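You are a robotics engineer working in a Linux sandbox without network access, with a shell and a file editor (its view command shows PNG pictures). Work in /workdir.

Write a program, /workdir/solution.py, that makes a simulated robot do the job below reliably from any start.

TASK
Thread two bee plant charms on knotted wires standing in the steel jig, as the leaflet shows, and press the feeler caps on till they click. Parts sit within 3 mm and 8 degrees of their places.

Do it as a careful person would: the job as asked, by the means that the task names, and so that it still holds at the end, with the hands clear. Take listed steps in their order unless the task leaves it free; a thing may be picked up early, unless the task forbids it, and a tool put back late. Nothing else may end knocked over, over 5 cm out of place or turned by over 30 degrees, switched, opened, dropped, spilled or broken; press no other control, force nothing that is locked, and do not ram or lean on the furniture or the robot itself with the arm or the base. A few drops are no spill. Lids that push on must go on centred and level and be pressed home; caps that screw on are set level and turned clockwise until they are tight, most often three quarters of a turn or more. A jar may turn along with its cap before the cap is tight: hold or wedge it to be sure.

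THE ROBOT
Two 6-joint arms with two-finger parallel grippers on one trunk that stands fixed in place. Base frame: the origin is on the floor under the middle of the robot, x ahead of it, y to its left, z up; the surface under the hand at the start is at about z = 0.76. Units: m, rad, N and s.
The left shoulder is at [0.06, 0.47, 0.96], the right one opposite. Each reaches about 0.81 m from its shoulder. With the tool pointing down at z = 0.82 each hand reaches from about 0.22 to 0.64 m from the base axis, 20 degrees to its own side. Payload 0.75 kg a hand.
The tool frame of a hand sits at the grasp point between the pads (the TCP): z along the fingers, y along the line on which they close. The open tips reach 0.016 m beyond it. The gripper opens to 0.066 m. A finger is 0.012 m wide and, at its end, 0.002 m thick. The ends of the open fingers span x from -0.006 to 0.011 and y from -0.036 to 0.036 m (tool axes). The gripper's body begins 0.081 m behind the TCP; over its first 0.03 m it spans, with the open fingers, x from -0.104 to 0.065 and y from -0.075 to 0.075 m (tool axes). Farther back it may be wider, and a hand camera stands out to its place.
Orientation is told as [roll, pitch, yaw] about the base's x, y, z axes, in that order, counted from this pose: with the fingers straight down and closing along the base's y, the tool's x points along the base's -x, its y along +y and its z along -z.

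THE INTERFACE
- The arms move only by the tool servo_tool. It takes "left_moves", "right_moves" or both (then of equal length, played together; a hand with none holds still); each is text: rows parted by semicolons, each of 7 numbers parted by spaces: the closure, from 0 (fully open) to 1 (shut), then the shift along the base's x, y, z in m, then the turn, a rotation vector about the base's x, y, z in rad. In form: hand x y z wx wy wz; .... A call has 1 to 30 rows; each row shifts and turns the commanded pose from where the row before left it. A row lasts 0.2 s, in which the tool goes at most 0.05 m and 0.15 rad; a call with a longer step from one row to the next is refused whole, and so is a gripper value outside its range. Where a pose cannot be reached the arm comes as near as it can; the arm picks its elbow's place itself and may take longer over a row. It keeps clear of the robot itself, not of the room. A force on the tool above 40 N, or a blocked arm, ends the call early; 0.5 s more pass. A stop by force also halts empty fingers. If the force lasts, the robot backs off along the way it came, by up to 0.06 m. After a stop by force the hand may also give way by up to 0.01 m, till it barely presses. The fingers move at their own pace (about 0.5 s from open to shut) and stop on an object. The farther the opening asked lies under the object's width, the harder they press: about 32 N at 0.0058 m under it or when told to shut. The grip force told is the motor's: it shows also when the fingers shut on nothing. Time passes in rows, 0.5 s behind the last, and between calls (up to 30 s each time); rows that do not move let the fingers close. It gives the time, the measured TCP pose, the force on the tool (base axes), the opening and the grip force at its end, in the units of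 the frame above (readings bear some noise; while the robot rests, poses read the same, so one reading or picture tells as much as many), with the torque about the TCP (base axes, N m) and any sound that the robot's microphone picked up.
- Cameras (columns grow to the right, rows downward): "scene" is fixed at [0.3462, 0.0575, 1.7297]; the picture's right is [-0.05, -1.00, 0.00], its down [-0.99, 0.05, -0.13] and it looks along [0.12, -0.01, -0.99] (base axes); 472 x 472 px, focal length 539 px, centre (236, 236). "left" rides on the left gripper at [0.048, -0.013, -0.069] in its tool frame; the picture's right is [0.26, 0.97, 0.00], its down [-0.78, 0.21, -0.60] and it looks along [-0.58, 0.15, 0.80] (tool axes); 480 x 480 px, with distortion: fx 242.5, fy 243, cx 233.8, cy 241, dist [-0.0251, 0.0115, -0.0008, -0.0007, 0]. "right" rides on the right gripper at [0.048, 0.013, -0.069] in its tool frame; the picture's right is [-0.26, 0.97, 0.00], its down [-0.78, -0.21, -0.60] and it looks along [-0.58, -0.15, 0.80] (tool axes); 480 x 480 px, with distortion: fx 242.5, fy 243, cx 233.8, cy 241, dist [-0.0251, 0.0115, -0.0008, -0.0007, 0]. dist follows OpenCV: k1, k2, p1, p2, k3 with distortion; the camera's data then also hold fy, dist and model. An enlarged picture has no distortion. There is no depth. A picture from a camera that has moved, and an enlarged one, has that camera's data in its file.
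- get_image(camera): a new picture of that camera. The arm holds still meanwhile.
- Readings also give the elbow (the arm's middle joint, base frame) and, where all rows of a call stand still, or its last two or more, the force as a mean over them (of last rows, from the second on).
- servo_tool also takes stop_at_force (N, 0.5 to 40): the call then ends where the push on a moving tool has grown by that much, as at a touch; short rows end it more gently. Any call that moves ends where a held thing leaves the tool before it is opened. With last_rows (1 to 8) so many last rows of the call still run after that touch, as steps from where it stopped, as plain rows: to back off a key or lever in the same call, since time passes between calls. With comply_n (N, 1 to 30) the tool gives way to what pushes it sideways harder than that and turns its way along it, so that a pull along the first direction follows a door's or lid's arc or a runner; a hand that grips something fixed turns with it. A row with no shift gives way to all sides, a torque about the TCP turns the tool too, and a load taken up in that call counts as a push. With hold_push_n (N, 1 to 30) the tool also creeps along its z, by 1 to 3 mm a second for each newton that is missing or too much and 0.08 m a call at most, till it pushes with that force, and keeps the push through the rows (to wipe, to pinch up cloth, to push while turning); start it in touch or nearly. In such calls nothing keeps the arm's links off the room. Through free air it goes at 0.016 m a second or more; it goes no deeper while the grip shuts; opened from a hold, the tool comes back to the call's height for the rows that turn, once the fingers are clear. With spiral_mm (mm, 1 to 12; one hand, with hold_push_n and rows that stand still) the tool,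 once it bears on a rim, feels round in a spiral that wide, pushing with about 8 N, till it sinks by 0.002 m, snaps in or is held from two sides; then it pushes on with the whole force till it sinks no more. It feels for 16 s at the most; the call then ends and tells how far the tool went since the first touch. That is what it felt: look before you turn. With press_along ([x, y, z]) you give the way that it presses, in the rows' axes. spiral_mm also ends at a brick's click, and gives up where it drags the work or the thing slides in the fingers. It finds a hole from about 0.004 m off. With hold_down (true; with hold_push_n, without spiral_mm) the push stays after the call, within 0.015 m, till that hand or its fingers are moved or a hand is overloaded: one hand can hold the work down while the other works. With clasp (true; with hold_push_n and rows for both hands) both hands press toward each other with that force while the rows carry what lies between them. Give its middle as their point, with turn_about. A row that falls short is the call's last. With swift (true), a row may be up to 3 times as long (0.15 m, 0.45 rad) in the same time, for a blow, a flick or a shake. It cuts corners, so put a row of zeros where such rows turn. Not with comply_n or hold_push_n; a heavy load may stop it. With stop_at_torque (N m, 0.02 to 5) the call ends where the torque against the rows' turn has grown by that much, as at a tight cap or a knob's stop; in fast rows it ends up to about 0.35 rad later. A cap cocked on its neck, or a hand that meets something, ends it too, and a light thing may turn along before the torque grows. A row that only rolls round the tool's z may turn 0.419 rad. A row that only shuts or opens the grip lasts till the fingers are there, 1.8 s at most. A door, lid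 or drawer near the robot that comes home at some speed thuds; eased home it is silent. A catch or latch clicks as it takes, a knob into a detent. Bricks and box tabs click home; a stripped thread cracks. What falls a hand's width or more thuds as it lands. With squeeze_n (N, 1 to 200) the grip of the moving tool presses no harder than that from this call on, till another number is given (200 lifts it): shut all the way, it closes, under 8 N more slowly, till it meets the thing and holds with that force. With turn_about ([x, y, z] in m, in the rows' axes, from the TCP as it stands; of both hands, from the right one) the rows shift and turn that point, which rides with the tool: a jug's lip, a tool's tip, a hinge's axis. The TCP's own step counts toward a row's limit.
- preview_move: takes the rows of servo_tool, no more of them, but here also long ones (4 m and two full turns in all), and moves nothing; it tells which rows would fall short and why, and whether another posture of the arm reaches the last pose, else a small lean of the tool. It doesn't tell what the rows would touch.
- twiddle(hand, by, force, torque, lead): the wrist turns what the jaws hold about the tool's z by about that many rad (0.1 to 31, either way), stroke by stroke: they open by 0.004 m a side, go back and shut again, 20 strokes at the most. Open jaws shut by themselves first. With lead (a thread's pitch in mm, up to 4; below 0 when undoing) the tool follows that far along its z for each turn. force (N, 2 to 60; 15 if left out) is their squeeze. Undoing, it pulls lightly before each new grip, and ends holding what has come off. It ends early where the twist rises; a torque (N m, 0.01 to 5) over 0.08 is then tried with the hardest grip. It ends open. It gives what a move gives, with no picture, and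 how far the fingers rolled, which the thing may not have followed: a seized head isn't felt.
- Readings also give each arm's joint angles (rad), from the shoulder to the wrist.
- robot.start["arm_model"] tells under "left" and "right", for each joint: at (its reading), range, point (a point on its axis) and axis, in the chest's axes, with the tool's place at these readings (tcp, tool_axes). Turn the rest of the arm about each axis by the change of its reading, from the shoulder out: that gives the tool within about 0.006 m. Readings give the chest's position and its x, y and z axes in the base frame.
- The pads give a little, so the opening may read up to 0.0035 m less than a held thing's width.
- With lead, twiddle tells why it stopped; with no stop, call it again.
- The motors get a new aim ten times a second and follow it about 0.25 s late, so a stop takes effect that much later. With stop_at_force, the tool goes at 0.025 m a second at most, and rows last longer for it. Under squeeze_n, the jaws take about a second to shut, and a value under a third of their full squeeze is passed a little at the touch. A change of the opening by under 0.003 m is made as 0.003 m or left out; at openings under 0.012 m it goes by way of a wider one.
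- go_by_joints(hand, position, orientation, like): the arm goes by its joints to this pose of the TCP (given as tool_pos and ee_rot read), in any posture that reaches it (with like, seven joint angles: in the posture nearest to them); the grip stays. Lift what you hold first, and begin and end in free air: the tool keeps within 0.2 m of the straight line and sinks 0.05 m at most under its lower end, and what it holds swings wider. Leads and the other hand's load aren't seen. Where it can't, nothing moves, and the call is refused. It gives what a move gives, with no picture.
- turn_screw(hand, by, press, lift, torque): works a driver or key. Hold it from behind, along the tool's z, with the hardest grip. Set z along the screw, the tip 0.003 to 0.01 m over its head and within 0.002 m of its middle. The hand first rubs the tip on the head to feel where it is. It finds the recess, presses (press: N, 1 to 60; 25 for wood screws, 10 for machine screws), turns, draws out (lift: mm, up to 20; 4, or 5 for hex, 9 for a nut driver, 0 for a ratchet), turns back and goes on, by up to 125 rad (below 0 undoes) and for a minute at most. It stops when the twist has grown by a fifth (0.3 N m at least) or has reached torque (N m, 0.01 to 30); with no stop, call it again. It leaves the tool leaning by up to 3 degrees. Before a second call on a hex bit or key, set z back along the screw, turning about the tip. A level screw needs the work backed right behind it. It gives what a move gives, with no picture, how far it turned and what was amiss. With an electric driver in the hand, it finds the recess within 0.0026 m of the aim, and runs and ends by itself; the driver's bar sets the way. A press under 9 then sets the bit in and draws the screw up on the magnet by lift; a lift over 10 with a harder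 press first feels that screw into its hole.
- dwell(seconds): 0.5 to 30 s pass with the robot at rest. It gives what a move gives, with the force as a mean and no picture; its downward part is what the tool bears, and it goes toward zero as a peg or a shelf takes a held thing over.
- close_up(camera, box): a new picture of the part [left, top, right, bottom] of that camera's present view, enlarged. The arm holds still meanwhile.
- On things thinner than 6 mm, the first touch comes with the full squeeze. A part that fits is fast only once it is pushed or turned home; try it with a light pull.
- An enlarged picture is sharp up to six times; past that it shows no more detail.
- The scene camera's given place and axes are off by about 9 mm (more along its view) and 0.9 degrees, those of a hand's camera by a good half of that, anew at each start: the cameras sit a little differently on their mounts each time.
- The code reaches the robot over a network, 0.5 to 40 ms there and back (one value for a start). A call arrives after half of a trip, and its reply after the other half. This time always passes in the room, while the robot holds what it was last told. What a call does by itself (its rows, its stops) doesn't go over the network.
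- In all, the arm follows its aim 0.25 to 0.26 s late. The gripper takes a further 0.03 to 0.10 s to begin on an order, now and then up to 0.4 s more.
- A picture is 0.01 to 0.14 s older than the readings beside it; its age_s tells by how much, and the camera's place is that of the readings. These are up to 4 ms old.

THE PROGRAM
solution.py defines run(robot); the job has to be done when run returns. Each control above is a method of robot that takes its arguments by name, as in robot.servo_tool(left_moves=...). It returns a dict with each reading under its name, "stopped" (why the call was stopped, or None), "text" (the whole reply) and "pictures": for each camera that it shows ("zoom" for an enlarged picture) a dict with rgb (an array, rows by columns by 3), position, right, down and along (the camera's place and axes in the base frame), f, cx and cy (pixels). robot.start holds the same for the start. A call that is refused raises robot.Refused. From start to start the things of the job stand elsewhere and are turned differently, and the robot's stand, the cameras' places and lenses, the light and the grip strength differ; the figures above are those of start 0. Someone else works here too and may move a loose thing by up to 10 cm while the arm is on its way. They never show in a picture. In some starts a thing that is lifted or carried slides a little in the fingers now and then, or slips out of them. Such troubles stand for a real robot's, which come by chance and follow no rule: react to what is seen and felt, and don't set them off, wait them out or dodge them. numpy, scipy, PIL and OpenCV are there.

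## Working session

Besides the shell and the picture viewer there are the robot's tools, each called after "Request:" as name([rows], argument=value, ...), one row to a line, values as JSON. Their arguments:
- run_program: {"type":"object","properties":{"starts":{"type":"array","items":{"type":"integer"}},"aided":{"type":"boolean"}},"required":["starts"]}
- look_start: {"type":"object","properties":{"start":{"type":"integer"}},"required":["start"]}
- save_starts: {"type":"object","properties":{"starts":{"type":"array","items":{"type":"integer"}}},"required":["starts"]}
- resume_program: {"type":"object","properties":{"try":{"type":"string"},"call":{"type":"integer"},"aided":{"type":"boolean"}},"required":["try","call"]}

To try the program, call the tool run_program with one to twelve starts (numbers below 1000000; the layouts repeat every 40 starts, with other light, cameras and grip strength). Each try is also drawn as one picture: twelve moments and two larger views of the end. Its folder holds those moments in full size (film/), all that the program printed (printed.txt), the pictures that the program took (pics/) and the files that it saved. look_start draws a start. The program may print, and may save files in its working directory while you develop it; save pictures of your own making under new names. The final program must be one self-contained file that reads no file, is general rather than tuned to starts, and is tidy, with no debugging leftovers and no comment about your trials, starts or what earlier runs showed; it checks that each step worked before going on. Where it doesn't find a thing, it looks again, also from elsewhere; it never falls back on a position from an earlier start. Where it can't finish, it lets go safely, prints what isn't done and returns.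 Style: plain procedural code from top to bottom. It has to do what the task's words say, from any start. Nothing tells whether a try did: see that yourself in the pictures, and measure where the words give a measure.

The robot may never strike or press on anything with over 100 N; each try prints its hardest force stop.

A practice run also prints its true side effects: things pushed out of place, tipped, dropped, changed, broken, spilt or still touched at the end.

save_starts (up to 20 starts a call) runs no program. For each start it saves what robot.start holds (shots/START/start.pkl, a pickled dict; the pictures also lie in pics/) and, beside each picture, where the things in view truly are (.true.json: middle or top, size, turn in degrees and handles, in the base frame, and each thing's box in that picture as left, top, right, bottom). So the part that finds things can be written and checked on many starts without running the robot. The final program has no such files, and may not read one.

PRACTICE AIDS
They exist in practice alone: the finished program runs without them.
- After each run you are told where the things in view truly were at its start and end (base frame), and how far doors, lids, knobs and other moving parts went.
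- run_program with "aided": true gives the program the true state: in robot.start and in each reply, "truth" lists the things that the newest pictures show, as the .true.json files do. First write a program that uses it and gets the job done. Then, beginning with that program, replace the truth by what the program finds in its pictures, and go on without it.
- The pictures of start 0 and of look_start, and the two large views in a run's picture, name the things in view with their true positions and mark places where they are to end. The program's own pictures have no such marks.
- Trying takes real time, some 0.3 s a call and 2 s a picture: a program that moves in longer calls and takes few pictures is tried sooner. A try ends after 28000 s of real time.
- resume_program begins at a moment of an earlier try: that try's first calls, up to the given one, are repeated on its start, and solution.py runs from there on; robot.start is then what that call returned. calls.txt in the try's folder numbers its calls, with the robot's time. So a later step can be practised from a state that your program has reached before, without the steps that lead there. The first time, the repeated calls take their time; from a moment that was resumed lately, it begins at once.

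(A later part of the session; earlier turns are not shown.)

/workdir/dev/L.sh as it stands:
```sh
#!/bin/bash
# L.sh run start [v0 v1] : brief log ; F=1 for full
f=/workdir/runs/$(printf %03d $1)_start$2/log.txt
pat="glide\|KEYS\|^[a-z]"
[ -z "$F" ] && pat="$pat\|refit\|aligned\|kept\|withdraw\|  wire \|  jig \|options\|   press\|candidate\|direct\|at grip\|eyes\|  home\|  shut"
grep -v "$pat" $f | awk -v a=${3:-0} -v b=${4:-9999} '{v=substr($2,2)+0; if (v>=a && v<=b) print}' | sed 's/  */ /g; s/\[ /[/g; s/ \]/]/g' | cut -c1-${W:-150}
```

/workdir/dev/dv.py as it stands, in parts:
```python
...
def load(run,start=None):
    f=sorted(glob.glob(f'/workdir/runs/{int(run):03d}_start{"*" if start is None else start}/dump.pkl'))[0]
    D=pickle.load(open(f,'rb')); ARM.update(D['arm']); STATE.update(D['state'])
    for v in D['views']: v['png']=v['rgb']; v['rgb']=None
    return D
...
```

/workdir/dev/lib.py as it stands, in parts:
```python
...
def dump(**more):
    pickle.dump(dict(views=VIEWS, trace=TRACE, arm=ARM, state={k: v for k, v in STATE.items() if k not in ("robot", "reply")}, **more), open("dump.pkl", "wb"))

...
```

View /workdir/dev/m.png

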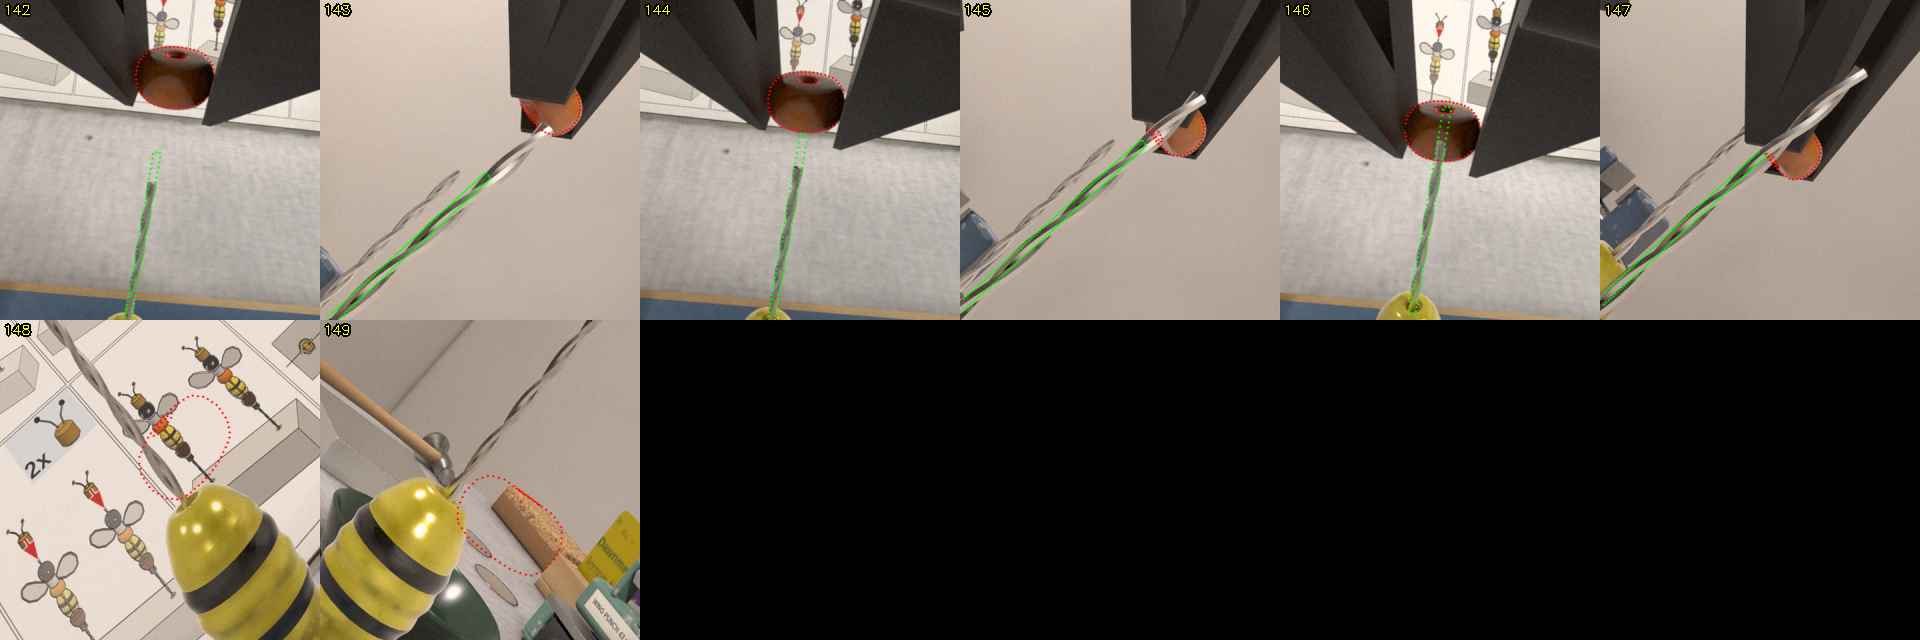

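```bash
cd /workdir; F=1 W=150 dev/L.sh 27 4 322 370 | grep -v "aligned\|refit" | head -120
```

```text
3126.9 v322 studied [-71.29 -47.72 202.08] yaw -69.6 tilt 121.9 [11.64 1.82 4.56 -0.19 0.2 -0.06] [0.9 0.9 0.88] 160 [40. 37. 22. 17. 10. 3. 19. 12.]
3126.9 v322 direct 1.388888888888889
3126.9 v322 thread cap left 0 0 tool z [0.91 0.2 -0.37] x [-0.36 -0.08 -0.93]
3158.1 v324 kept [0.87 0.17] 30 [0.03 0.02]
3158.1 v324 SLID
3158.1 v324 wire [12.39 35.07 135.55] yaw 0.1 tilt 2.2 [0.71 0.68] [27.2 19.6] 20
3163.6 v326 kept [0.77 0.87] 75 [0.14 0.12]
3163.6 v326 wire [12.28 35.29 135.46] yaw 0.0 tilt 1.5 [0.87 0.74] [24.8 18.4] 24
3172.4 v328 kept [0.75 0.89] 74 [0.16 0.11]
3172.4 v328 wire [12.04 35.94 132.66] yaw 0.0 tilt 1.8 [0.72 0.] [8.4 0.] 4
3172.4 v328 in False [0.12 0.65 -4.29] [-1.4, 1.8, 1.4]
3182.1 v330 kept [0.76 0.87] 65 [0.17 0.09]
3182.1 v330 wire [11.78 36.69 135.31] yaw 0.0 tilt 1.7 [0.83 0.74] [25.2 18.] 23
3195.7 v332 kept [0.77 0.87] 75 [0.16 0.06]
3195.7 v332 wire [11.9 36.77 135.53] yaw 0.0 tilt 1.7 [0.87 0.73] [26. 18.4] 24
3203.1 v334 kept [0.75 0.87] 73 [0.16 0.1]
3203.1 v334 wire [11.15 37.28 135.25] yaw -0.0 tilt 2.0 [0.75 0.21] [8.8 0.8] 5
3203.1 v334 in False [-0.15 0.24 -4.04] [0.4, -0.4, 1.3]
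3212.1 v336 kept [0.77 0.88] 64 [0.13 0.04]
3212.1 v336 wire [11.33 36.98 135.36] yaw 0.0 tilt 1.5 [0.83 0.74] [26. 18.] 23
3220.1 v338 kept [0.78 0.87] 75 [0.14 0.09]
3220.1 v338 wire [11.46 37.01 135.52] yaw 0.0 tilt 1.6 [0.86 0.75] [24.8 18.8] 24
3227.8 v340 kept [0.74 0.88] 73 [0.16 0.12]
3227.8 v340 wire [10.46 36.91 132.66] yaw -0.0 tilt 1.2 [0.67 0.23] [7.2 0.4] 4
3227.8 v340 in False [-0.12 0.17 -4.59] [-0.5, 2.1, 1.8]
3237.2 v342 kept [0.77 0.87] 66 [0.14 0.06]
3237.2 v342 wire [11.29 37.27 135.12] yaw -0.0 tilt 1.6 [0.83 0.74] [24.4 17.2] 22
3245.2 v344 kept [0.78 0.87] 76 [0.14 0.07]
3245.2 v344 wire [10.98 37.1 135.14] yaw -0.0 tilt 1.5 [0.85 0.78] [23.6 17.6] 23
3251.4 v346 kept [0.75 0.88] 74 [0.14 0.11]
3251.4 v346 wire [11.18 36.47 135.27] yaw -0.0 tilt 1.2 [0.74 0.] [7.2 0.] 4
3251.4 v346 in False [-0.11 -0.88 -4.48] [-2.5, 3.1, 1.2]
3264.8 v348 kept [0.76 0.87] 61 [-0.01 0.09]
3264.8 v348 wire [10.67 37.2 135.5] yaw -0.0 tilt 1.0 [0.78 0.69] [26.4 16.8] 21
3271.1 v350 kept [0.77 0.9] 78 [-0.16 0.09]
3271.1 v350 wire [10.54 37.39 135.41] yaw -0.0 tilt 1.5 [0.87 0.72] [24. 16.4] 22
3276.9 v352 kept [0.74 0.89] 77 [-0.17 -0.06]
3276.9 v352 wire [11.22 37.73 136.54] yaw -0.1 tilt 1.7 [0.69 0.] [7.6 0.] 4
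3276.9 v352 in True [0.17 -0.48 -4.56] [-2.6, 3.1, 3.1]
3276.9 v352 press [11.24 37.55 135.94] [-2.6, 3.1, 3.1] 
3279.9 v352 press [11.53 37.21 135.65] [-1.8, 2.5, 6.1] 
3281.1 v352 press [11.48 37.11 135.64] [-1.4, 2.2, 6.6] 
3282.2 v352 press [11.12 36.57 135.17] [-0.9, 0.8, 8.5] 
3283.4 v352 press [11.19 36.43 134.44] [1.5, -2.8, 10.7] 
3284.5 v352 press [10.79 36.86 132.56] [-1.1, 0.8, 12.5] 
3285.7 v352 press [11.23 37.88 131.6] [-0.1, -0.1, 13.2] 
3287.9 v352 home [9.01 35.28 135.07] yaw -0.3 tilt 0.7 [-0.8, 1.3, 6.3]
3290.0 v352 withdraw [-0.84 -0.38 0.39] [3.66 4.18 5.13 6.24 8.56 11.96 15. 15. 15.]
3313.5 v354 inspect cap [9.77 37.58 135.65] yaw 178.5 tilt 0.8 0.88 [0.86 0.88] 129 [43. 0. 6. 10. 10. 9. 26. 26.]
3313.5 v354 reseat cap has not clicked 2.0210993377437478e-13
3313.5 v354 grasp cap left [9.77 37.58 135.65] yaw 178.5 tilt 0.8 width 11 open 20 cost 0.0 tool z [0.58 0.39 -0.71] x [0.58 0.41 0.7]
3322.7 v354 fell short left [0.95 0.91 0.65 -0.74 1.61 -1.64] [0.95 0.88 0.72 -0.76 1.57 -1.61] clock: 3322.7
3350.4 v356 at grip [0.07 -0.98 0.62] [0.8, -1.2, 2.0]
3351.6 v356 shut 10.1 32.6
3352.8 v357 press [9.6 36.12 136.5] [-4.5, 6.6, 0.6] 
3353.9 v357 press [9.81 35.94 136.14] [-4.6, 6.6, 2.4] 
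3355.0 v357 press [9.85 35.51 135.91] [-1.2, 2.9, 4.9] 
3356.2 v357 press [9.44 35.01 135.09] [-1.0, 1.5, 7.5] 
3357.3 v357 press [8.83 36.94 133.6] [-1.9, 4.1, 9.7] 
3358.5 v357 press [8.33 37.26 133.26] [-0.8, 1.1, 9.0] 
3359.6 v357 press [8.44 36.63 131.41] [-2.9, 4.1, 12.8] 
3360.8 v357 home [9.29 36.42 133.54] yaw 180.0 tilt 6.3 [0.8, -1.9, 3.4]
3362.9 v357 withdraw [-0.57 -0.73 0.37] [2.17 2.9 3.87 5.25 7.15 9.63 13.46 15. 15.]
3380.4 v359 inspect cap [7.61 37.93 135.82] yaw -179.9 tilt 1.6 0.87 [0.87 0.86] 133 [43. 0. 4. 11. 13. 10. 26. 26.]
3380.4 v359 reseat cap has not clicked 2.0210993377437478e-13
3380.4 v359 grasp cap left [7.61 37.93 135.82] yaw -179.9 tilt 1.6 width 11 open 20 cost 0.0 tool z [0.59 0.41 -0.7] x [0.55 0.43 0.71]
3403.5 v361 at grip [1.45 0.18 -0.24] [1.6, -2.7, 1.4]
3421.0 v362 at grip [-0.08 -1.17 0.77] [1.4, -1.9, 2.0]
3422.2 v362 shut 10.1 32.4
3423.5 v363 press [7.97 36.91 136.1] [-4.5, 5.9, 0.7] 
3424.6 v363 press [7.86 37.36 135.86] [-3.4, 5.1, 2.7] 
3425.8 v363 press [7.83 37.13 135.62] [-4.4, 5.7, 5.0] 
3426.9 v363 press [7.98 37.24 134.86] [-3.8, 6.2, 6.9] 
3428.0 v363 press [8.13 36.94 134.52] [-2.1, 1.5, 9.4] 
3429.2 v363 TEXT ['heard: snap']
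3429.2 v363 press [7.76 37.18 132.7] [-3.7, 4.1, 12.2] snap
3431.3 v363 home [9.02 35.54 136.74] yaw -179.5 tilt 4.3 [-5.7, 8.1, -0.4]
3433.4 v363 withdraw [-0.77 -0.53 0.34] [3.65 3.89 4.64 5.83 7.35 9.82 13.31 15. 15.]
3452.5 v365 inspect cap [7.22 34.4 134.65] yaw -0.1 tilt 1.3 0.85 [0.83 0.86] 127 [39. 0. 4. 11. 12. 8. 27. 26.]
3452.5 v365 reseat cap is 2.5 mm from its place 2.0210993377437478e-13
3452.5 v365 grasp cap left [7.22 34.4 134.65] yaw -0.1 tilt 1.3 width 11 open 20 cost 0.0 tool z [0.66 0.3 -0.69] x [-0.63 -0.28 -0.72]
3477.3 v367 at grip [0.33 0.46 0.81] [-1.2, 3.5, 0.5]
3478.4 v367 shut 9.9 32.7
3481.6 v368 home [10.94 33.39 136.05] yaw -0.2 tilt 1.4 [0.9, -3.6, -0.8]
3483.0 v368 withdraw [-0.94 -0.24 0.23] [2.35 2.95 3.54 4.56 6.21 9.4 13.76 15. 15.]
3497.5 v370 inspect cap [11.68 33.53 134.31] yaw 149.2 tilt 1.5 0.87 [0.85 0.87] 127 [43. 0. 5. 10. 9. 9. 26. 25.]
3497.5 v370 ===== cap 1 480
3497.5 v370 options [(2.5, 'right', array([-73., -68.]), 1)]
3497.5 v370 grasp cap right [-73.27 -68.38 16.65] yaw 1.1 tilt 112.3 width 11 open 20 cost 1.1 tool z [0.7 0.11 -0.7] x [0.67 0.25 0.7]
```

```bash
cd /workdir/dev; python dv.py 27 4 "[322,323,324,325,326,327,350,351,352,353,361,362,363,364,365,366,367,368]" 0.85 320
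```

```text
(no output)
```

View /workdir/dev/m.png

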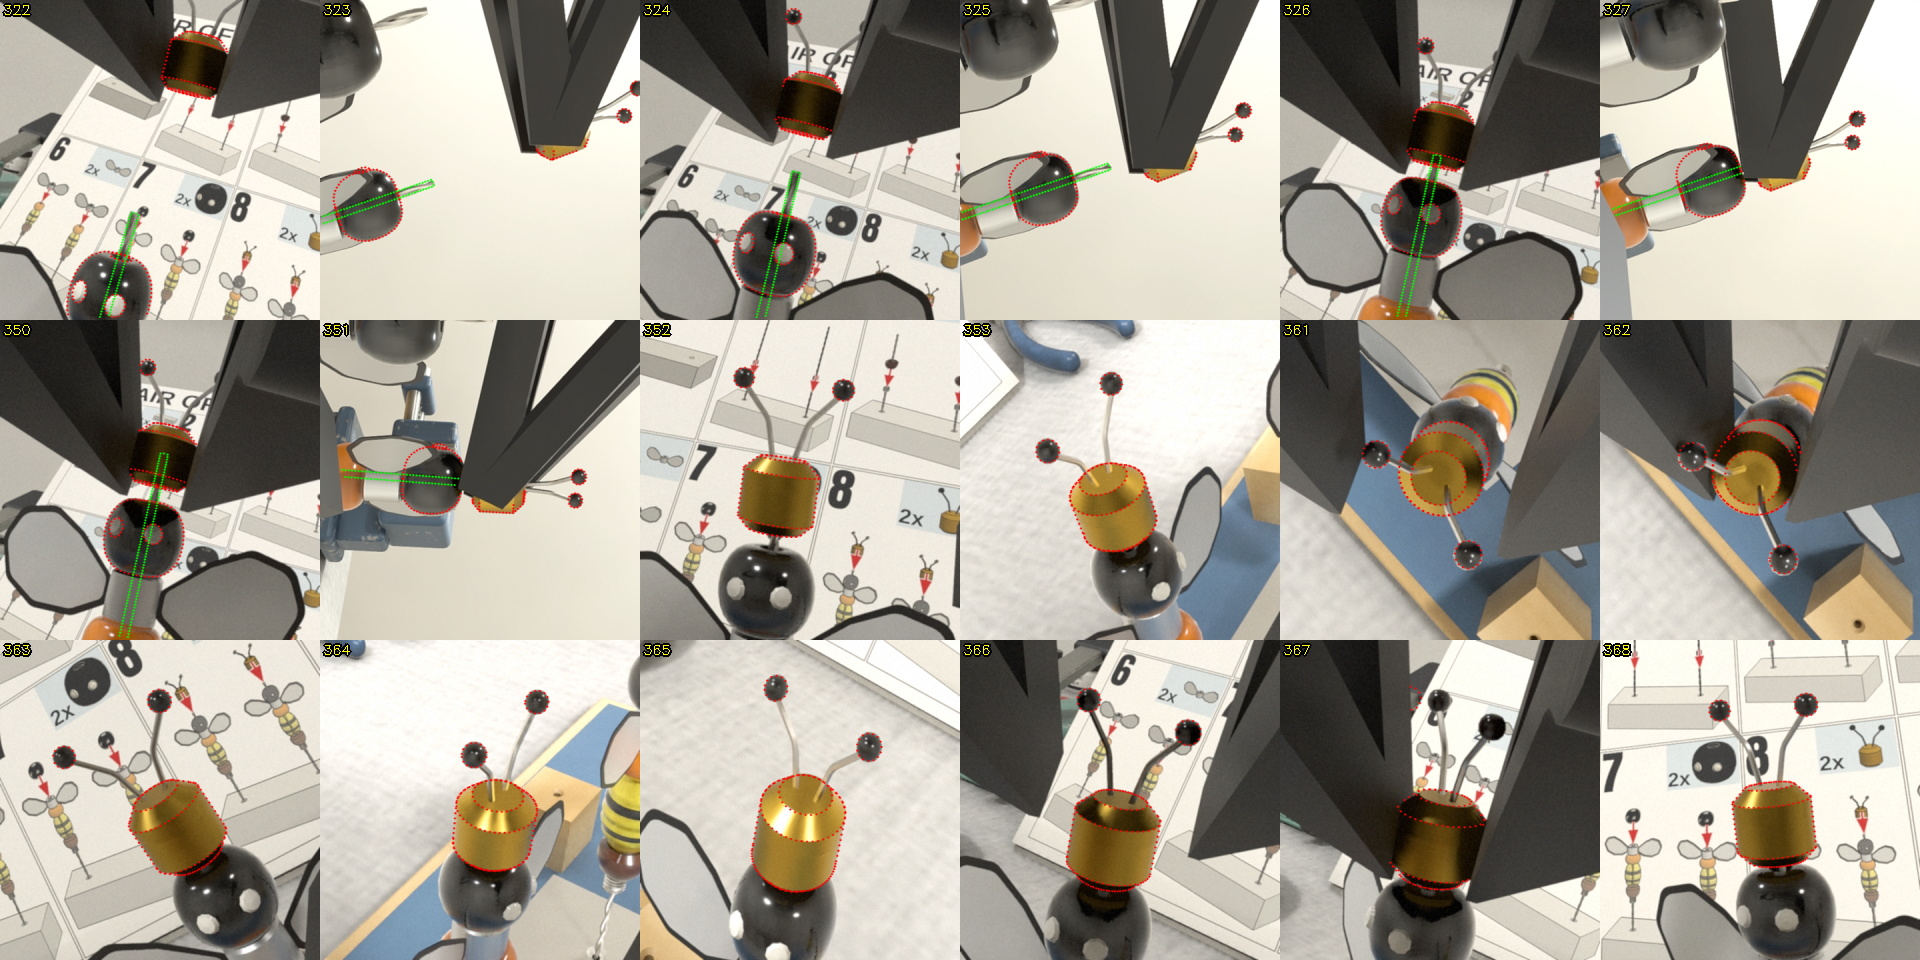

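```bash
cd /workdir; for s in 2 3 4 10 11; do echo "--- $s"; grep -h "inspect \(wings\|head\|cap\) .* 1[123][0-9]\.[0-9]* *\] yaw\|reseat\|thread \(wings\|head\|cap\)\|snap'\|  home.* 1[123][0-9]\.[0-9]* *\] yaw" runs/027_start$s/log.txt | awk '/thread wings/{on=1} on' | sed 's/  */ /g; s/\[ /[/g; s/ \]/]/g; s/tool z/z/; s/ x \[.*//; s/\(tilt [0-9.]*\) .*/\1/; s/inspect/I/; s/degrees.*//; s/from its.*//' | cut -d' ' -f2- | cut -c1-70 | paste - - | head -48; done
```

```text
--- 2
v217 thread wings right 1 180 z [0.97 0.24 -0.01]	v223 home [10.96 -35.25 114.72] yaw -179.7 tilt 0.4
v225 I wings [11.16 -36.27 112.16] yaw 180.0 tilt 1.2	v239 thread wings right 0 180 z [1. -0.03 -0.]
v245 home [10.18 35.52 115.7] yaw -179.6 tilt 0.2	v247 I wings [10.08 33.25 111.86] yaw 1.1 tilt 1.8
v260 thread head right 0 0 z [-0.08 0.59 -0.8]	v266 home [11.2 34.87 125.93] yaw 0.6 tilt 0.9
v268 I head [11.31 34.19 121.97] yaw 1.4 tilt 0.9	v308 thread head right 1 0 z [-0.42 0.75 -0.51]
v314 home [9.71 -34.45 122.53] yaw 1.4 tilt 3.2	v316 I head [9.71 -37.15 122.51] yaw 1.6 tilt 1.0
v321 thread cap right 0 -180 z [0.99 0.17 -0.01]	v327 KEYS {'heard': 'snap'}
v327 TEXT ['heard: snap']	v327 home [10.56 34.62 134.3] yaw -180.0 tilt 3.4
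v329 I cap [12.92 32.79 134.19] yaw -0.7 tilt 1.8	v329 reseat cap is 3.5 mm 
v332 home [9.97 33.77 135.45] yaw -0.4 tilt 1.0	v334 I cap [13.39 32.62 133.89] yaw 179.5 tilt 1.5
v334 reseat cap is 4.0 mm 	v337 home [11.57 34.72 134.54] yaw -179.9 tilt 1.6
v339 I cap [13.4 33.44 134.06] yaw -179.9 tilt 1.7	v339 reseat cap is 3.6 mm 
v342 home [11.27 35.82 134.52] yaw -180.0 tilt 3.4	v344 I cap [14.04 35.03 134.09] yaw 0.7 tilt 1.5
--- 3
v200 thread wings left 0 -180 z [-0.04 -0.5 -0.86]	v206 home [-6.43 65.57 113.44] yaw 176.4 tilt 0.6
v208 I wings [-8.11 65.74 111.99] yaw 176.7 tilt 1.5	v213 thread wings right 1 180 z [0.99 0.09 0.05]
v219 home [-10.74 -4.58 114.59] yaw 177.4 tilt 0.4	v221 I wings [-10.88 -3.45 111.44] yaw -2.6 tilt 0.7
v237 thread head right 1 0 z [0.02 0.25 -0.97]	v243 home [-10.14 -4.23 124.4] yaw -3.1 tilt 0.4
v245 I head [-12.02 -4.26 121.86] yaw -2.1 tilt 0.7	v259 thread head left 0 0 z [-0.12 -0.55 -0.83]
v265 home [-7.78 64.62 123.68] yaw -2.7 tilt 1.8	v267 I head [-8.2 64.35 121.62] yaw -4.1 tilt 1.9
v274 thread cap right 1 180 z [0.97 0.15 -0.18]	v280 KEYS {'heard': 'snap'}
v280 TEXT ['heard: snap']	v280 home [-9.89 -3.96 133.69] yaw -173.4 tilt 1.4
v282 I cap [-11.39 -6.26 133.86] yaw 6.5 tilt 1.3	v282 reseat cap is turned by 9 
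v285 home [-10.05 -5.5 135.11] yaw -2.5 tilt 1.7	v287 I cap [-11.85 -5.92 133.96] yaw 177.6 tilt 1.5
v287 reseat cap is 2.3 mm 	v290 home [-11.16 -3.97 135.05] yaw 177.0 tilt 0.7
v292 I cap [-11.79 -4.63 133.81] yaw 176.9 tilt 1.3	v315 thread cap left 0 0 z [0.97 -0.05 -0.26]
v321 TEXT ['heard: snap']	v321 home [-7.28 65.76 133.94] yaw -2.9 tilt 0.9
v323 I cap [-8.1 65.34 133.92] yaw -2.7 tilt 1.0	v325 I cap [-11.99 -5.15 133.99] yaw -2.7 tilt 1.5
v327 I cap [-8.16 65.08 133.77] yaw -2.8 tilt 1.5	v329 I wings [-8.27 66.06 111.28] yaw 175.9 tilt 1.6
v331 I wings [-11.84 -4.98 110.8] yaw 168.2 tilt 1.9	v331 reseat wings is turned by -9 
v334 home [-11.61 -4.67 114.25] yaw 177.4 tilt 2.4	v336 I wings [-12.3 -4.17 111.15] yaw -2.3 tilt 2.2
v338 I head [-11.73 -3.16 121.46] yaw -1.1 tilt 1.1	v340 I head [-8.69 65.05 121.56] yaw -4.7 tilt 1.2
v342 I cap [-11.97 -3.52 133.96] yaw 176.7 tilt 1.4	v344 I cap [-8.61 65.34 133.99] yaw 176.7 tilt 1.3
v344 reseat cap is 2.3 mm 	v347 home [-10.96 -4.62 135.34] yaw 177.6 tilt 2.8
v349 I cap [-11.46 -5.7 134.] yaw -2.4 tilt 1.1	v351 I wings [-8.41 65.45 111.31] yaw 176.8 tilt 2.3
v353 I wings [-11.51 -5.29 111.72] yaw 178.9 tilt 2.0	v355 I head [-10.47 -5.6 121.36] yaw 2.0 tilt 1.7
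v357 I head [-8.68 64.73 121.36] yaw -4.4 tilt 1.9	v359 I cap [-8.96 64.81 134.05] yaw -2.9 tilt 1.7
v361 I cap [-11.14 -6.02 133.74] yaw 177.6 tilt 1.3	v361 reseat cap is 2.4 mm 
v364 home [-7.97 65.44 137.72] yaw -2.9 tilt 2.2	v366 I cap [-8.01 66.67 133.99] yaw -3.3 tilt 1.6
v368 I wings [-8.29 66.94 111.44] yaw -4.1 tilt 1.7	v370 I wings [-12.27 -5. 111.38] yaw -0.8 tilt 2.1
v372 I head [-11.02 -5.18 121.29] yaw 2.5 tilt 2.1	v374 I head [-8.11 66.55 121.33] yaw -3.9 tilt 1.6
v374 reseat head is turned by 5 	v377 home [-10.16 -4.2 122.71] yaw -2.7 tilt 3.6
v379 I head [-10.38 -2.27 121.11] yaw 0.6 tilt 1.1	
--- 4
v227 thread wings right 1 0 z [0.81 -0. -0.59]	v233 home [9.8 -37.39 113.06] yaw 0.1 tilt 0.9
v235 I wings [10.28 -37.74 112.38] yaw 0.3 tilt 1.4	v240 thread wings left 0 0 z [0.98 -0.19 -0.01]
v246 home [9.84 35.44 115.5] yaw -0.2 tilt 0.3	v248 I wings [11.57 34.52 111.81] yaw -1.0 tilt 0.9
v253 thread head left 1 0 z [0.17 -0.57 -0.81]	v259 home [9.19 -34.38 126.59] yaw -1.2 tilt 8.1
v261 I head [10.62 -37.3 122.04] yaw -0.9 tilt 1.4	v298 thread head left 0 0 z [-0.28 -0.89 -0.36]
v304 home [9.37 35.28 126.59] yaw -0.7 tilt 1.7	v306 I head [12.28 35.76 121.75] yaw 5.2 tilt 0.6
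v306 reseat head is turned by 5 	v310 home [11.44 35.98 122.63] yaw -0.2 tilt 5.4
v312 I head [12.49 35.84 121.75] yaw 8.5 tilt 1.5	v312 reseat head is turned by 9 
v315 home [10.58 34.63 122.49] yaw 0.2 tilt 1.7	v317 I head [11.85 36.13 121.93] yaw 2.8 tilt 1.6
v322 thread cap left 0 0 z [0.91 0.2 -0.37]	v352 home [9.01 35.28 135.07] yaw -0.3 tilt 0.7
v354 I cap [9.77 37.58 135.65] yaw 178.5 tilt 0.8	v354 reseat cap has not clicked 2.0210993377437478e-13
v357 home [9.29 36.42 133.54] yaw 180.0 tilt 6.3	v359 I cap [7.61 37.93 135.82] yaw -179.9 tilt 1.6
v359 reseat cap has not clicked 2.0210993377437478e-13	v363 KEYS {'heard': 'snap'}
v363 TEXT ['heard: snap']	v363 home [9.02 35.54 136.74] yaw -179.5 tilt 4.3
v365 I cap [7.22 34.4 134.65] yaw -0.1 tilt 1.3	v365 reseat cap is 2.5 mm 
v368 home [10.94 33.39 136.05] yaw -0.2 tilt 1.4	v370 I cap [11.68 33.53 134.31] yaw 149.2 tilt 1.5
--- 10
v184 thread wings right 0 -180 z [0.94 0.34 -0.05]	v190 home [11.11 34.77 115.13] yaw 177.9 tilt 2.3
v192 I wings [10.33 32.45 111.54] yaw -2.2 tilt 1.1	v202 thread wings right 1 180 z [0.99 0.11 -0.03]
v208 home [10.49 -34.42 115.54] yaw 179.5 tilt 0.2	v210 I wings [9.32 -33.65 111.31] yaw -0.2 tilt 1.6
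v215 thread head left 0 0 z [-0.04 -0.71 -0.7]	v221 home [10.26 34.57 129.27] yaw -1.9 tilt 2.1
v223 I head [11.92 34.99 121.35] yaw 3.8 tilt 0.6	v228 thread head right 1 0 z [-0.03 0.25 -0.97]
v234 home [9.8 -34.43 124.42] yaw -0.6 tilt 0.2	v236 I head [9.77 -33.9 121.26] yaw -1.6 tilt 2.1
v241 thread cap right 1 -180 z [0.96 -0. -0.28]	v247 KEYS {'heard': 'snap'}
v247 TEXT ['heard: snap']	v247 home [10.84 -35.13 133.94] yaw 179.9 tilt 1.2
v249 I cap [13.02 -34.15 133.64] yaw 0.3 tilt 1.5	v249 reseat cap is 3.0 mm 
v252 home [10.15 -34.38 134.57] yaw -0.1 tilt 1.0	v254 I cap [11.15 -33.03 134.15] yaw 179.7 tilt 1.8
v264 thread cap left 0 0 z [0.97 0.01 -0.26]	v270 TEXT ['heard: snap']
v270 home [10.6 35.04 134.03] yaw -0.4 tilt 0.8	v272 I cap [10.81 36.31 133.81] yaw -0.5 tilt 1.2
v274 I cap [12.2 -33.59 133.82] yaw 179.8 tilt 1.9	v276 I cap [10.54 35.96 133.75] yaw 0.1 tilt 1.2
v276 reseat cap is 2.5 mm 	v279 home [10.6 -34.36 134.43] yaw -179.8 tilt 1.4
v281 I cap [10.61 -37.34 133.67] yaw -174.8 tilt 0.4	v281 reseat cap is turned by 5 
v284 home [9.22 -35.22 134.76] yaw 179.7 tilt 3.0	v286 I cap [7.99 -37.15 134.08] yaw 180.0 tilt 1.3
v286 reseat cap is 3.1 mm 	v289 home [9.87 -35.1 136.67] yaw -179.9 tilt 0.8
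v291 I cap [8.46 -34.75 133.93] yaw -0.2 tilt 1.2	v293 I wings [9.69 36.46 111.62] yaw -1.5 tilt 1.5
v295 I wings [9.36 -35.54 111.53] yaw -5.6 tilt 0.8	v295 reseat wings is turned by -5 
v299 I wings [8.95 -35.04 111.21] yaw -5.7 tilt 1.2	v299 reseat wings is turned by -6 
v302 home [10.15 -35.1 113.56] yaw 0.3 tilt 13.5	v304 I wings [11.54 -33.99 111.47] yaw 0.1 tilt 1.4
v306 I head [11.21 36.47 120.66] yaw 3.2 tilt 1.5	v308 I head [12.46 -34.17 121.14] yaw 16.1 tilt 2.6
v308 reseat head is turned by 16 	v311 home [11.18 -34.72 122.58] yaw 0.2 tilt 2.6
v313 I head [11.19 -34.5 121.3] yaw -1.5 tilt 1.4	v315 I cap [10.62 36.66 133.96] yaw -0.9 tilt 1.7
v317 I cap [12.68 -34.73 133.71] yaw -176.2 tilt 1.6	v317 reseat cap is 2.6 mm 
v320 home [9.89 -34.6 134.52] yaw 180.0 tilt 0.2	v322 I cap [7.51 -34.75 133.95] yaw 2.4 tilt 1.9
v322 reseat cap is 2.6 mm 	v325 home [9.39 -35.66 135.81] yaw -0.1 tilt 2.2
v327 I cap [11.87 -32.82 134.] yaw 179.7 tilt 1.9	v327 reseat cap is 2.7 mm 
v330 home [9.93 -34.6 134.59] yaw -179.5 tilt 3.3	v332 I cap [10.37 -32.98 133.58] yaw -177.6 tilt 1.7
v334 I wings [9.61 36.44 111.05] yaw -1.3 tilt 1.6	v336 I wings [9.71 -34.47 111.29] yaw -4.3 tilt 1.6
v338 I head [11.12 36.66 120.97] yaw 4.0 tilt 1.7	v340 I head [10.36 -34.06 121.22] yaw -23.8 tilt 1.9
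v340 reseat head is turned by -24 	v343 home [9.37 -35.64 122.23] yaw 0.0 tilt 3.9
v345 I head [8.9 -35. 120.96] yaw 0.1 tilt 1.5	v347 I cap [10.13 36.75 134.09] yaw 179.6 tilt 1.7
v349 I cap [8.35 -34.18 133.94] yaw 19.4 tilt 1.4	v349 reseat cap is turned by 20 
v353 home [10.53 -35.16 136.6] yaw 0.1 tilt 1.4	v355 I cap [7.52 -37.06 133.94] yaw -178.8 tilt 1.3
v355 reseat cap is 3.4 mm 	v358 home [9.79 -35.72 134.49] yaw 179.6 tilt 4.1
v360 I cap [12. -32.94 134.1] yaw 4.3 tilt 1.8	v360 reseat cap is 2.8 mm 
v363 home [10.76 -34.75 134.94] yaw 0.2 tilt 1.7	v365 I cap [10.69 -32.59 133.87] yaw -179.9 tilt 1.7
v367 I wings [9.77 36.6 111.36] yaw -1.4 tilt 1.5	v369 I wings [10.64 -33.23 111.18] yaw -8.3 tilt 2.2
v369 reseat wings is turned by -8 	v372 home [10.29 -33.73 112.4] yaw -0.1 tilt 3.5
v374 I wings [9.9 -33.75 111.57] yaw -180.0 tilt 2.0	v376 I head [10.93 36.94 121.19] yaw 4.3 tilt 1.3
v378 I head [10.3 -33.08 121.29] yaw -22.8 tilt 1.9	v378 reseat head is turned by -23 
v381 home [9.16 -34.59 121.24] yaw 0.1 tilt 0.3	v383 I head [8.44 -34.43 121.63] yaw -1.7 tilt 2.3
--- 11
v225 thread wings left 0 -180 z [0. -0.39 -0.92]	v231 home [8.53 35.3 112.97] yaw 179.4 tilt 1.4
v233 I wings [7.74 34.44 111.88] yaw -0.9 tilt 1.8	
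```

```bash
cd /workdir/dev; cat > lean.py <<'E'
import pickle,glob,numpy as np,cv2
np.set_printoptions(precision=2,suppress=True,linewidth=200)
im=np.full((500,1000,3),255,np.uint8)
for k in (0,1):
    for r in (1,2,3,4): cv2.circle(im,(250+500*k,250),60*r,(200,200,200),1)
    cv2.line(im,(250+500*k,0),(250+500*k,500),(200,200,200)); cv2.line(im,(0,250),(1000,250),(200,200,200))
for f in sorted(glob.glob('/workdir/runs/02[4-7]_*/dump.pkl')):
    try: d=pickle.load(open(f,'rb'))
    except Exception as e: print(f,e); continue
    J=d['state']['jig']; seen=set()
    for v in d['views']:
        for kind,pose,off,score in v.get('marks',[]):
            key=pose.tobytes()
            if kind=='wire' and score>0.68 and key not in seen and pose[2,3]>128 and pose[2,3]<138:
                seen.add(key)
                p=np.linalg.inv(J)@pose
                if abs(p[0,3])<6 and abs(abs(p[1,3])-35)<6:
                    lean=p[:2,2]*110; o=p[:2,3]-[0,35*np.sign(p[1,3])]
                    cv2.circle(im,(int(250+60*lean[0]),int(250-60*lean[1])),2,(0,0,200),-1)
                    cv2.circle(im,(int(750+60*o[0]),int(250-60*o[1])),2,(200,0,0),-1)
cv2.imwrite('m.png',im)
E
python lean.py
```

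```text
Traceback (most recent call last):
  File "/workdir/dev/lean.py", line 10, in <module>
    J=d['state']['jig']; seen=set()
      ~~~~~~~~~~^^^^^^^
KeyError: 'jig'
```

View /workdir/dev/m.png

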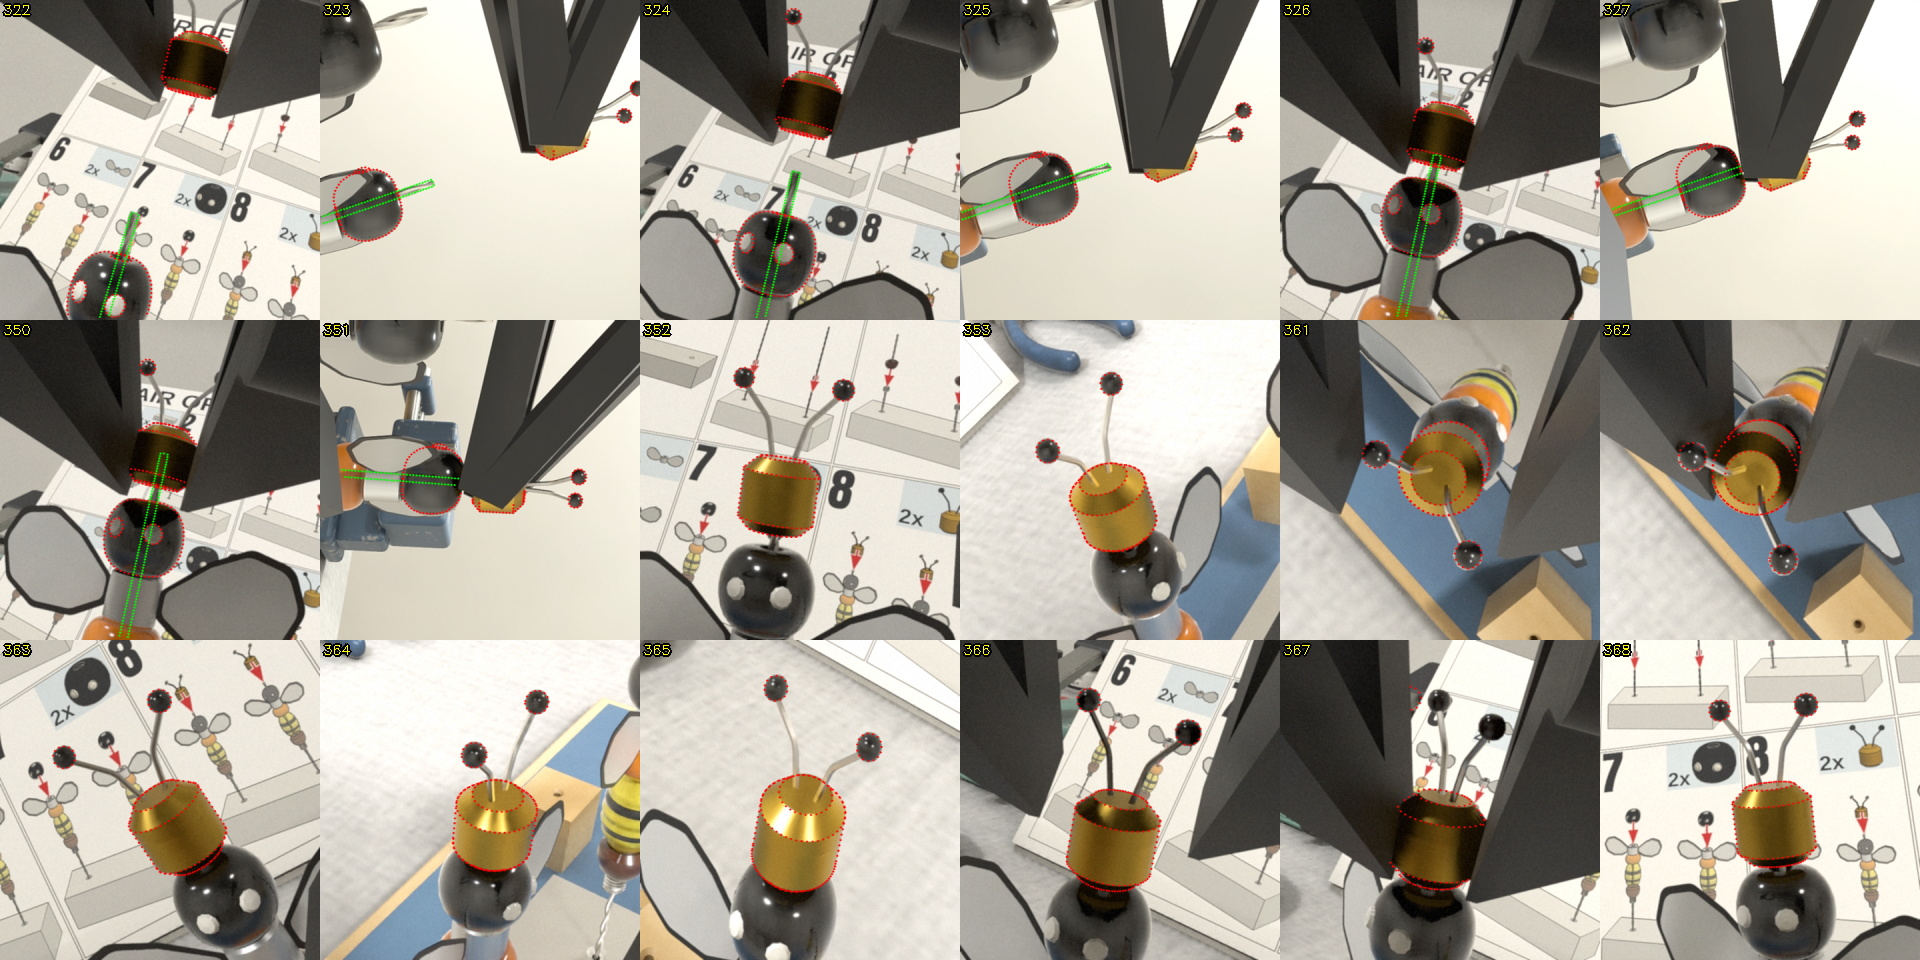

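```bash
cd /workdir/dev; sed -i "s/02\[4-7\]/02[67]/" lean.py; python lean.py
```

```text
(no output)
```

View /workdir/dev/m.png

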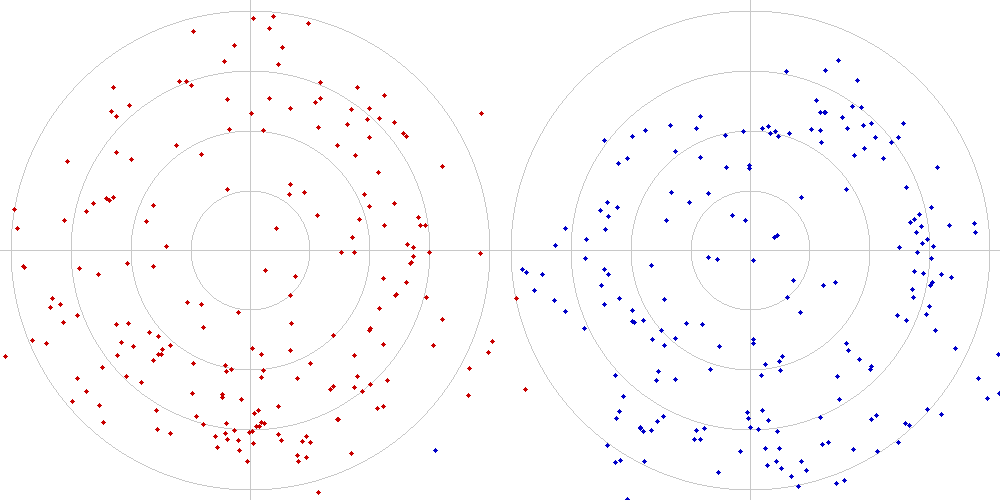

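```bash
cd /workdir; F=1 W=190 dev/L.sh 27 4 370 405 | grep "options\|grasp\|direct\|studied\|lay down"; echo; F=1 W=190 dev/L.sh 27 11 0 400 | grep "wings\|HEMMED\|push\|at grip\|shut" | grep -v "refit\|END" | cut -c1-210 | head -70
```

```text
3497.5 v370 options [(2.5, 'right', array([-73., -68.]), 1)]
3497.5 v370 grasp cap right [-73.27 -68.38 16.65] yaw 1.1 tilt 112.3 width 11 open 20 cost 1.1 tool z [0.7 0.11 -0.7] x [0.67 0.25 0.7]
3556.1 v375 studied [-67.83 -54.24 198.65] yaw 22.4 tilt 108.3 [-0.47 1.96 0.05 -0.08 -0.36 -0.66] [0.89 0.84 0.77] 122 [32. 38. 23. 19. 8. 0. 4. 0.]
3556.1 v375 direct inf
3569.5 v375 lay down [-50. -46. 16.4] yaw 84.0 tilt 105.0 3.7
3624.5 v377 options [(2.0, 'right', array([-50., -45.]), 1)]
3624.5 v377 grasp cap right [-50.32 -45.21 16.41] yaw 83.9 tilt 105.3 width 11 open 20 cost 0.6 tool z [0.07 0.61 -0.79] x [0.08 0.79 0.61]
3673.0 v382 studied [-68.26 -54.84 199.94] yaw 75.7 tilt 107.2 [3.65 2.18 0.1 0.44 0.14 0.04] [0.83 0.81 0.88] 142 [37. 37. 23. 20. 10. 0. 4. 11.]
3673.0 v382 direct inf
3689.6 v382 lay down [-50. -46. 16.4] yaw 96.0 tilt 105.0 4.0
3731.5 v384 options [(2.2, 'right', array([-49., -46.]), 1)]
3731.5 v384 grasp cap right [-48.82 -45.81 15.99] yaw 96.2 tilt 105.3 width 11 open 20 cost 0.8 tool z [-0.06 0.61 -0.79] x [-0.07 0.79 0.61]
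3781.1 v389 studied [-70.18 -54.02 197.53] yaw 74.7 tilt 111.6 [2.35 1.11 -0.09 1.13 0.04 -0.1] [0.9 0.87 0.9] 142 [32. 40. 24. 19. 9. 0. 10. 9.]
3781.1 v389 direct inf
3793.4 v389 lay down [-50. -46. 16.4] yaw 84.0 tilt 105.0 3.9
3830.7 v391 options [(1.9, 'right', array([-51., -44.]), 1)]
3830.7 v391 grasp cap right [-50.73 -44.18 16.79] yaw -95.2 tilt 105.4 width 11 open 20 cost 0.5 tool z [0.05 0.61 -0.79] x [0.07 0.79 0.61]
3875.6 v396 studied [-68.52 -53.59 204.54] yaw -92.0 tilt 113.9 [-3.87 0.9 -2.41 -0.11 -0.06 0.05] [0.86 0.85 0.88] 125 [32. 40. 25. 20. 8. 0. 0. 0.]
3875.6 v396 direct inf
3885.4 v396 lay down [-50. -46. 16.4] yaw 180.0 tilt 105.0 4.4
3940.4 v398 options [(2.2, 'right', array([-52., -46.]), 1)]
3940.4 v398 grasp cap right [-51.8 -45.79 15.99] yaw -178.2 tilt 104.7 width 11 open 20 cost 0.8 tool z [0.6 0.02 -0.8] x [0.8 0.03 0.61]
4004.0 v403 studied [-68.6 -54.56 202.6] yaw -93.2 tilt 109.8 [0.81 -2.06 -0.27 0.09 -0.26 -0.61] [0.88 0.81 0.87] 116 [32. 33. 21. 18. 10. 0. 0. 2.]
4004.0 v403 direct inf
4015.7 v403 lay down [-50. -46. 16.4] yaw -168.0 tilt 105.0 3.7
4070.1 v405 options [(2.1, 'right', array([-50., -45.]), 1)]
4070.1 v405 grasp cap right [-49.55 -44.99 16.12] yaw 11.4 tilt 105.2 width 11 open 20 cost 0.8 tool z [0.6 0.12 -0.79] x [0.77 0.16 0.61]

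 222.5 v31 inspect wings [76.52 -23.21 16.02] yaw 160.8 tilt 1.5 0.76 [0.82 0.69] 180 [26. 0. 13. 2. 7. 30. 36. 31. 34.]
 238.8 v33 inspect wings [-75.64 91.47 16.27] yaw 174.9 tilt 0.7 0.84 [0.81 0.86] 215 [37. 0. 19. 3. 13. 37. 36. 35. 36.]
 238.8 v33 HEMMED wings [76.52 -23.21 16.02] yaw 160.8 tilt 1.5 1.6468093099245316
 238.8 v33 grasp wings left [76.52 -23.21 16.02] yaw 160.8 tilt 1.5 width 55 open 64 cost 1.6 tool z [0.47 -0.19 -0.86] x [-0.82 0.27 -0.5]
 260.4 v35 at grip [-1.23 0.57 -1.25] [1.6, -2.0, 0.8]
 283.9 v36 at grip [0.51 0.4 0.53] [-2.0, 2.0, 1.4]
 285.6 v36 shut 54.800000000000004 10.3
 297.3 v36 LOST wings 38.0
 306.0 v38 inspect wings [83.45 -26.3 16.38] yaw -0.2 tilt 36.2 0.39 [0.27 0.54] 31 [-9. 0. -1. -2. -2. 12. 9. 10. 12.]
 327.8 v40 inspect wings [84.05 -32.59 14.45] yaw -18.9 tilt 157.5 0.3 [0.27 0.35] 1 [5. 3. 0. 5. 1. -3. -4. -3. -3.]
 410.5 v50 inspect wings [85.13 127.21 6.15] yaw -178.5 tilt 42.6 0.39 [0.4 0.38] 20 [1. 0. 5. 0. 1. 2. 6. 1. 3.]
 426.4 v52 inspect wings [86.18 153.56 11.08] yaw -0.9 tilt 13.2 0.38 [0.4 0.36] 25 [-1. 0. -1. -0. -2. 18. -0. 10. 1.]
 445.0 v54 inspect wings [90.36 135.7 11.34] yaw -0.0 tilt 149.8 0.48 [0.34 0.58] 46 [10. 14. 0. 6. -0. 7. -0. 9. 2.]
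 460.1 v56 inspect wings [89.56 -39.71 10.59] yaw 168.4 tilt 146.1 0.45 [0.49 0.28] 33 [8. 7. 0. 5. 0. 5. 3. 4. 0.]
 474.9 v58 inspect wings [90.98 -39.81 11.09] yaw -11.7 tilt 139.3 0.77 [0.71 0.83] 178 [29. 13. 0. 11. 2. 22. 35. 29. 36.]
 474.9 v58 HEMMED wings [90.98 -39.81 11.09] yaw -11.7 tilt 139.3 inf
 528.6 v64 at grip [-1.01 -0.26 -0.44] [-0.5, 0.5, 1.7]
 530.5 v64 shut 4.3 17.6
 621.9 v75 HEMMED wings [90.98 -39.81 11.09] yaw -11.7 tilt 139.3 inf
 645.1 v77 at grip [0.4 0.67 -0.27] [-3.4, -4.1, 0.7]
 647.2 v77 shut 4.3 17.3
 803.8 v94 at grip [0.51 0.75 0.51] [1.3, -0.6, 0.4]
 805.2 v94 shut 11.2 13.0
 947.7 v107 at grip [0.7 1.02 -0.61] [0.3, 0.3, 1.5]
 949.2 v107 shut 11.2 14.8
1307.6 v150 at grip [1.91 0.01 -0.87] [-3.4, -4.4, 1.3]
1331.0 v151 at grip [0.54 0.66 0.04] [0.3, 0.4, 1.3]
1332.6 v151 shut 10.6 14.4
1457.1 v164 at grip [-0.78 0.02 -0.84] [2.2, 0.0, 1.7]
1458.6 v164 shut 13.2 13.5
1589.8 v177 at grip [0.48 -0.36 0.41] [-3.7, 1.7, 1.8]
1591.3 v177 shut 12.5 13.4
1742.2 v194 at grip [-0.13 0.2 0.75] [-0.5, 0.4, 1.0]
1743.7 v194 shut 12.5 12.7
1853.2 v207 at grip [-0.73 -0.73 -0.64] [0.0, 0.5, 0.3]
1854.8 v207 shut 12.5 10.9
1958.8 v220 ===== wings 0 210
1958.8 v220 grasp wings left [-75.64 91.47 16.27] yaw 174.9 tilt 0.7 width 9 open 18 cost 0.6 tool z [-0.05 -0.38 -0.92] x [0.08 0.92 -0.38]
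1986.8 v222 at grip [0.04 -1.23 0.18] [-1.9, 0.9, 1.5]
1988.5 v222 shut 8.3 19.7
2016.8 v225 thread wings left 0 -180 tool z [0. -0.39 -0.92] x [0.01 0.92 -0.39]
2101.2 v233 inspect wings [7.74 34.44 111.88] yaw -0.9 tilt 1.8 0.8 [0.86 0.71] 179 [15. 0. 6. 1. 5. 38. 33. 42. 39.]
2101.2 v233 ===== wings 1 236
2123.3 v235 inspect wings [91.65 -41.41 5.94] yaw 93.0 tilt 90.3 0.74 [0.66 0.84] 149 [26. 3. 7. 5. 5. 12. 42. 16. 32.]
2136.3 v237 inspect wings [91.6 -41.27 6.32] yaw 93.8 tilt 90.4 0.83 [0.81 0.83] 195 [30. 10. 0. 8. 3. 35. 44. 27. 37.]
2152.4 v239 inspect wings [91.86 -40.98 5.82] yaw -86.0 tilt 90.4 0.75 [0.83 0.65] 156 [25. 5. 7. 6. 7. 16. 30. 20. 40.]
2162.5 v241 inspect wings [92.06 -41.01 6.13] yaw 94.4 tilt 90.5 0.78 [0.65 0.87] 184 [32. 6. 8. 8. 7. 20. 42. 23. 37.]
2183.1 v243 inspect wings [91.89 -41.2 5.71] yaw 93.4 tilt 90.3 0.78 [0.71 0.87] 156 [27. 3. 6. 6. 6. 13. 41. 22. 32.]
2205.4 v245 inspect wings [91.63 -41.41 5.64] yaw -88.5 tilt 90.0 0.82 [0.79 0.84] 151 [18. 8. 0. 6. 2. 24. 27. 28. 37.]
2226.8 v247 inspect wings [91.92 -41.18 6.29] yaw 96.7 tilt 90.8 0.8 [0.74 0.85] 196 [33. 7. 6. 6. 6. 26. 46. 26. 40.]
2246.1 v249 inspect wings [91.87 -41.22 6.05] yaw 94.5 tilt 90.5 0.8 [0.74 0.86] 161 [25. 2. 6. 6. 6. 16. 41. 28. 31.]
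2263.7 v251 inspect wings [91.97 -41.09 5.48] yaw 96.9 tilt 90.8 0.73 [0.78 0.68] 128 [19. 4. 7. 5. 5. 12. 24. 21. 31.]
2277.1 v253 inspect wings [91.94 -41.08 5.69] yaw 94.2 tilt 90.4 0.8 [0.76 0.84] 162 [22. 3. 5. 5. 5. 24. 41. 27. 30.]
2289.4 v255 inspect wings [91.52 -40.75 6.01] yaw 93.4 tilt 90.3 0.8 [0.85 0.75] 154 [19. 10. 0. 7. 2. 32. 39. 20. 25.]
```

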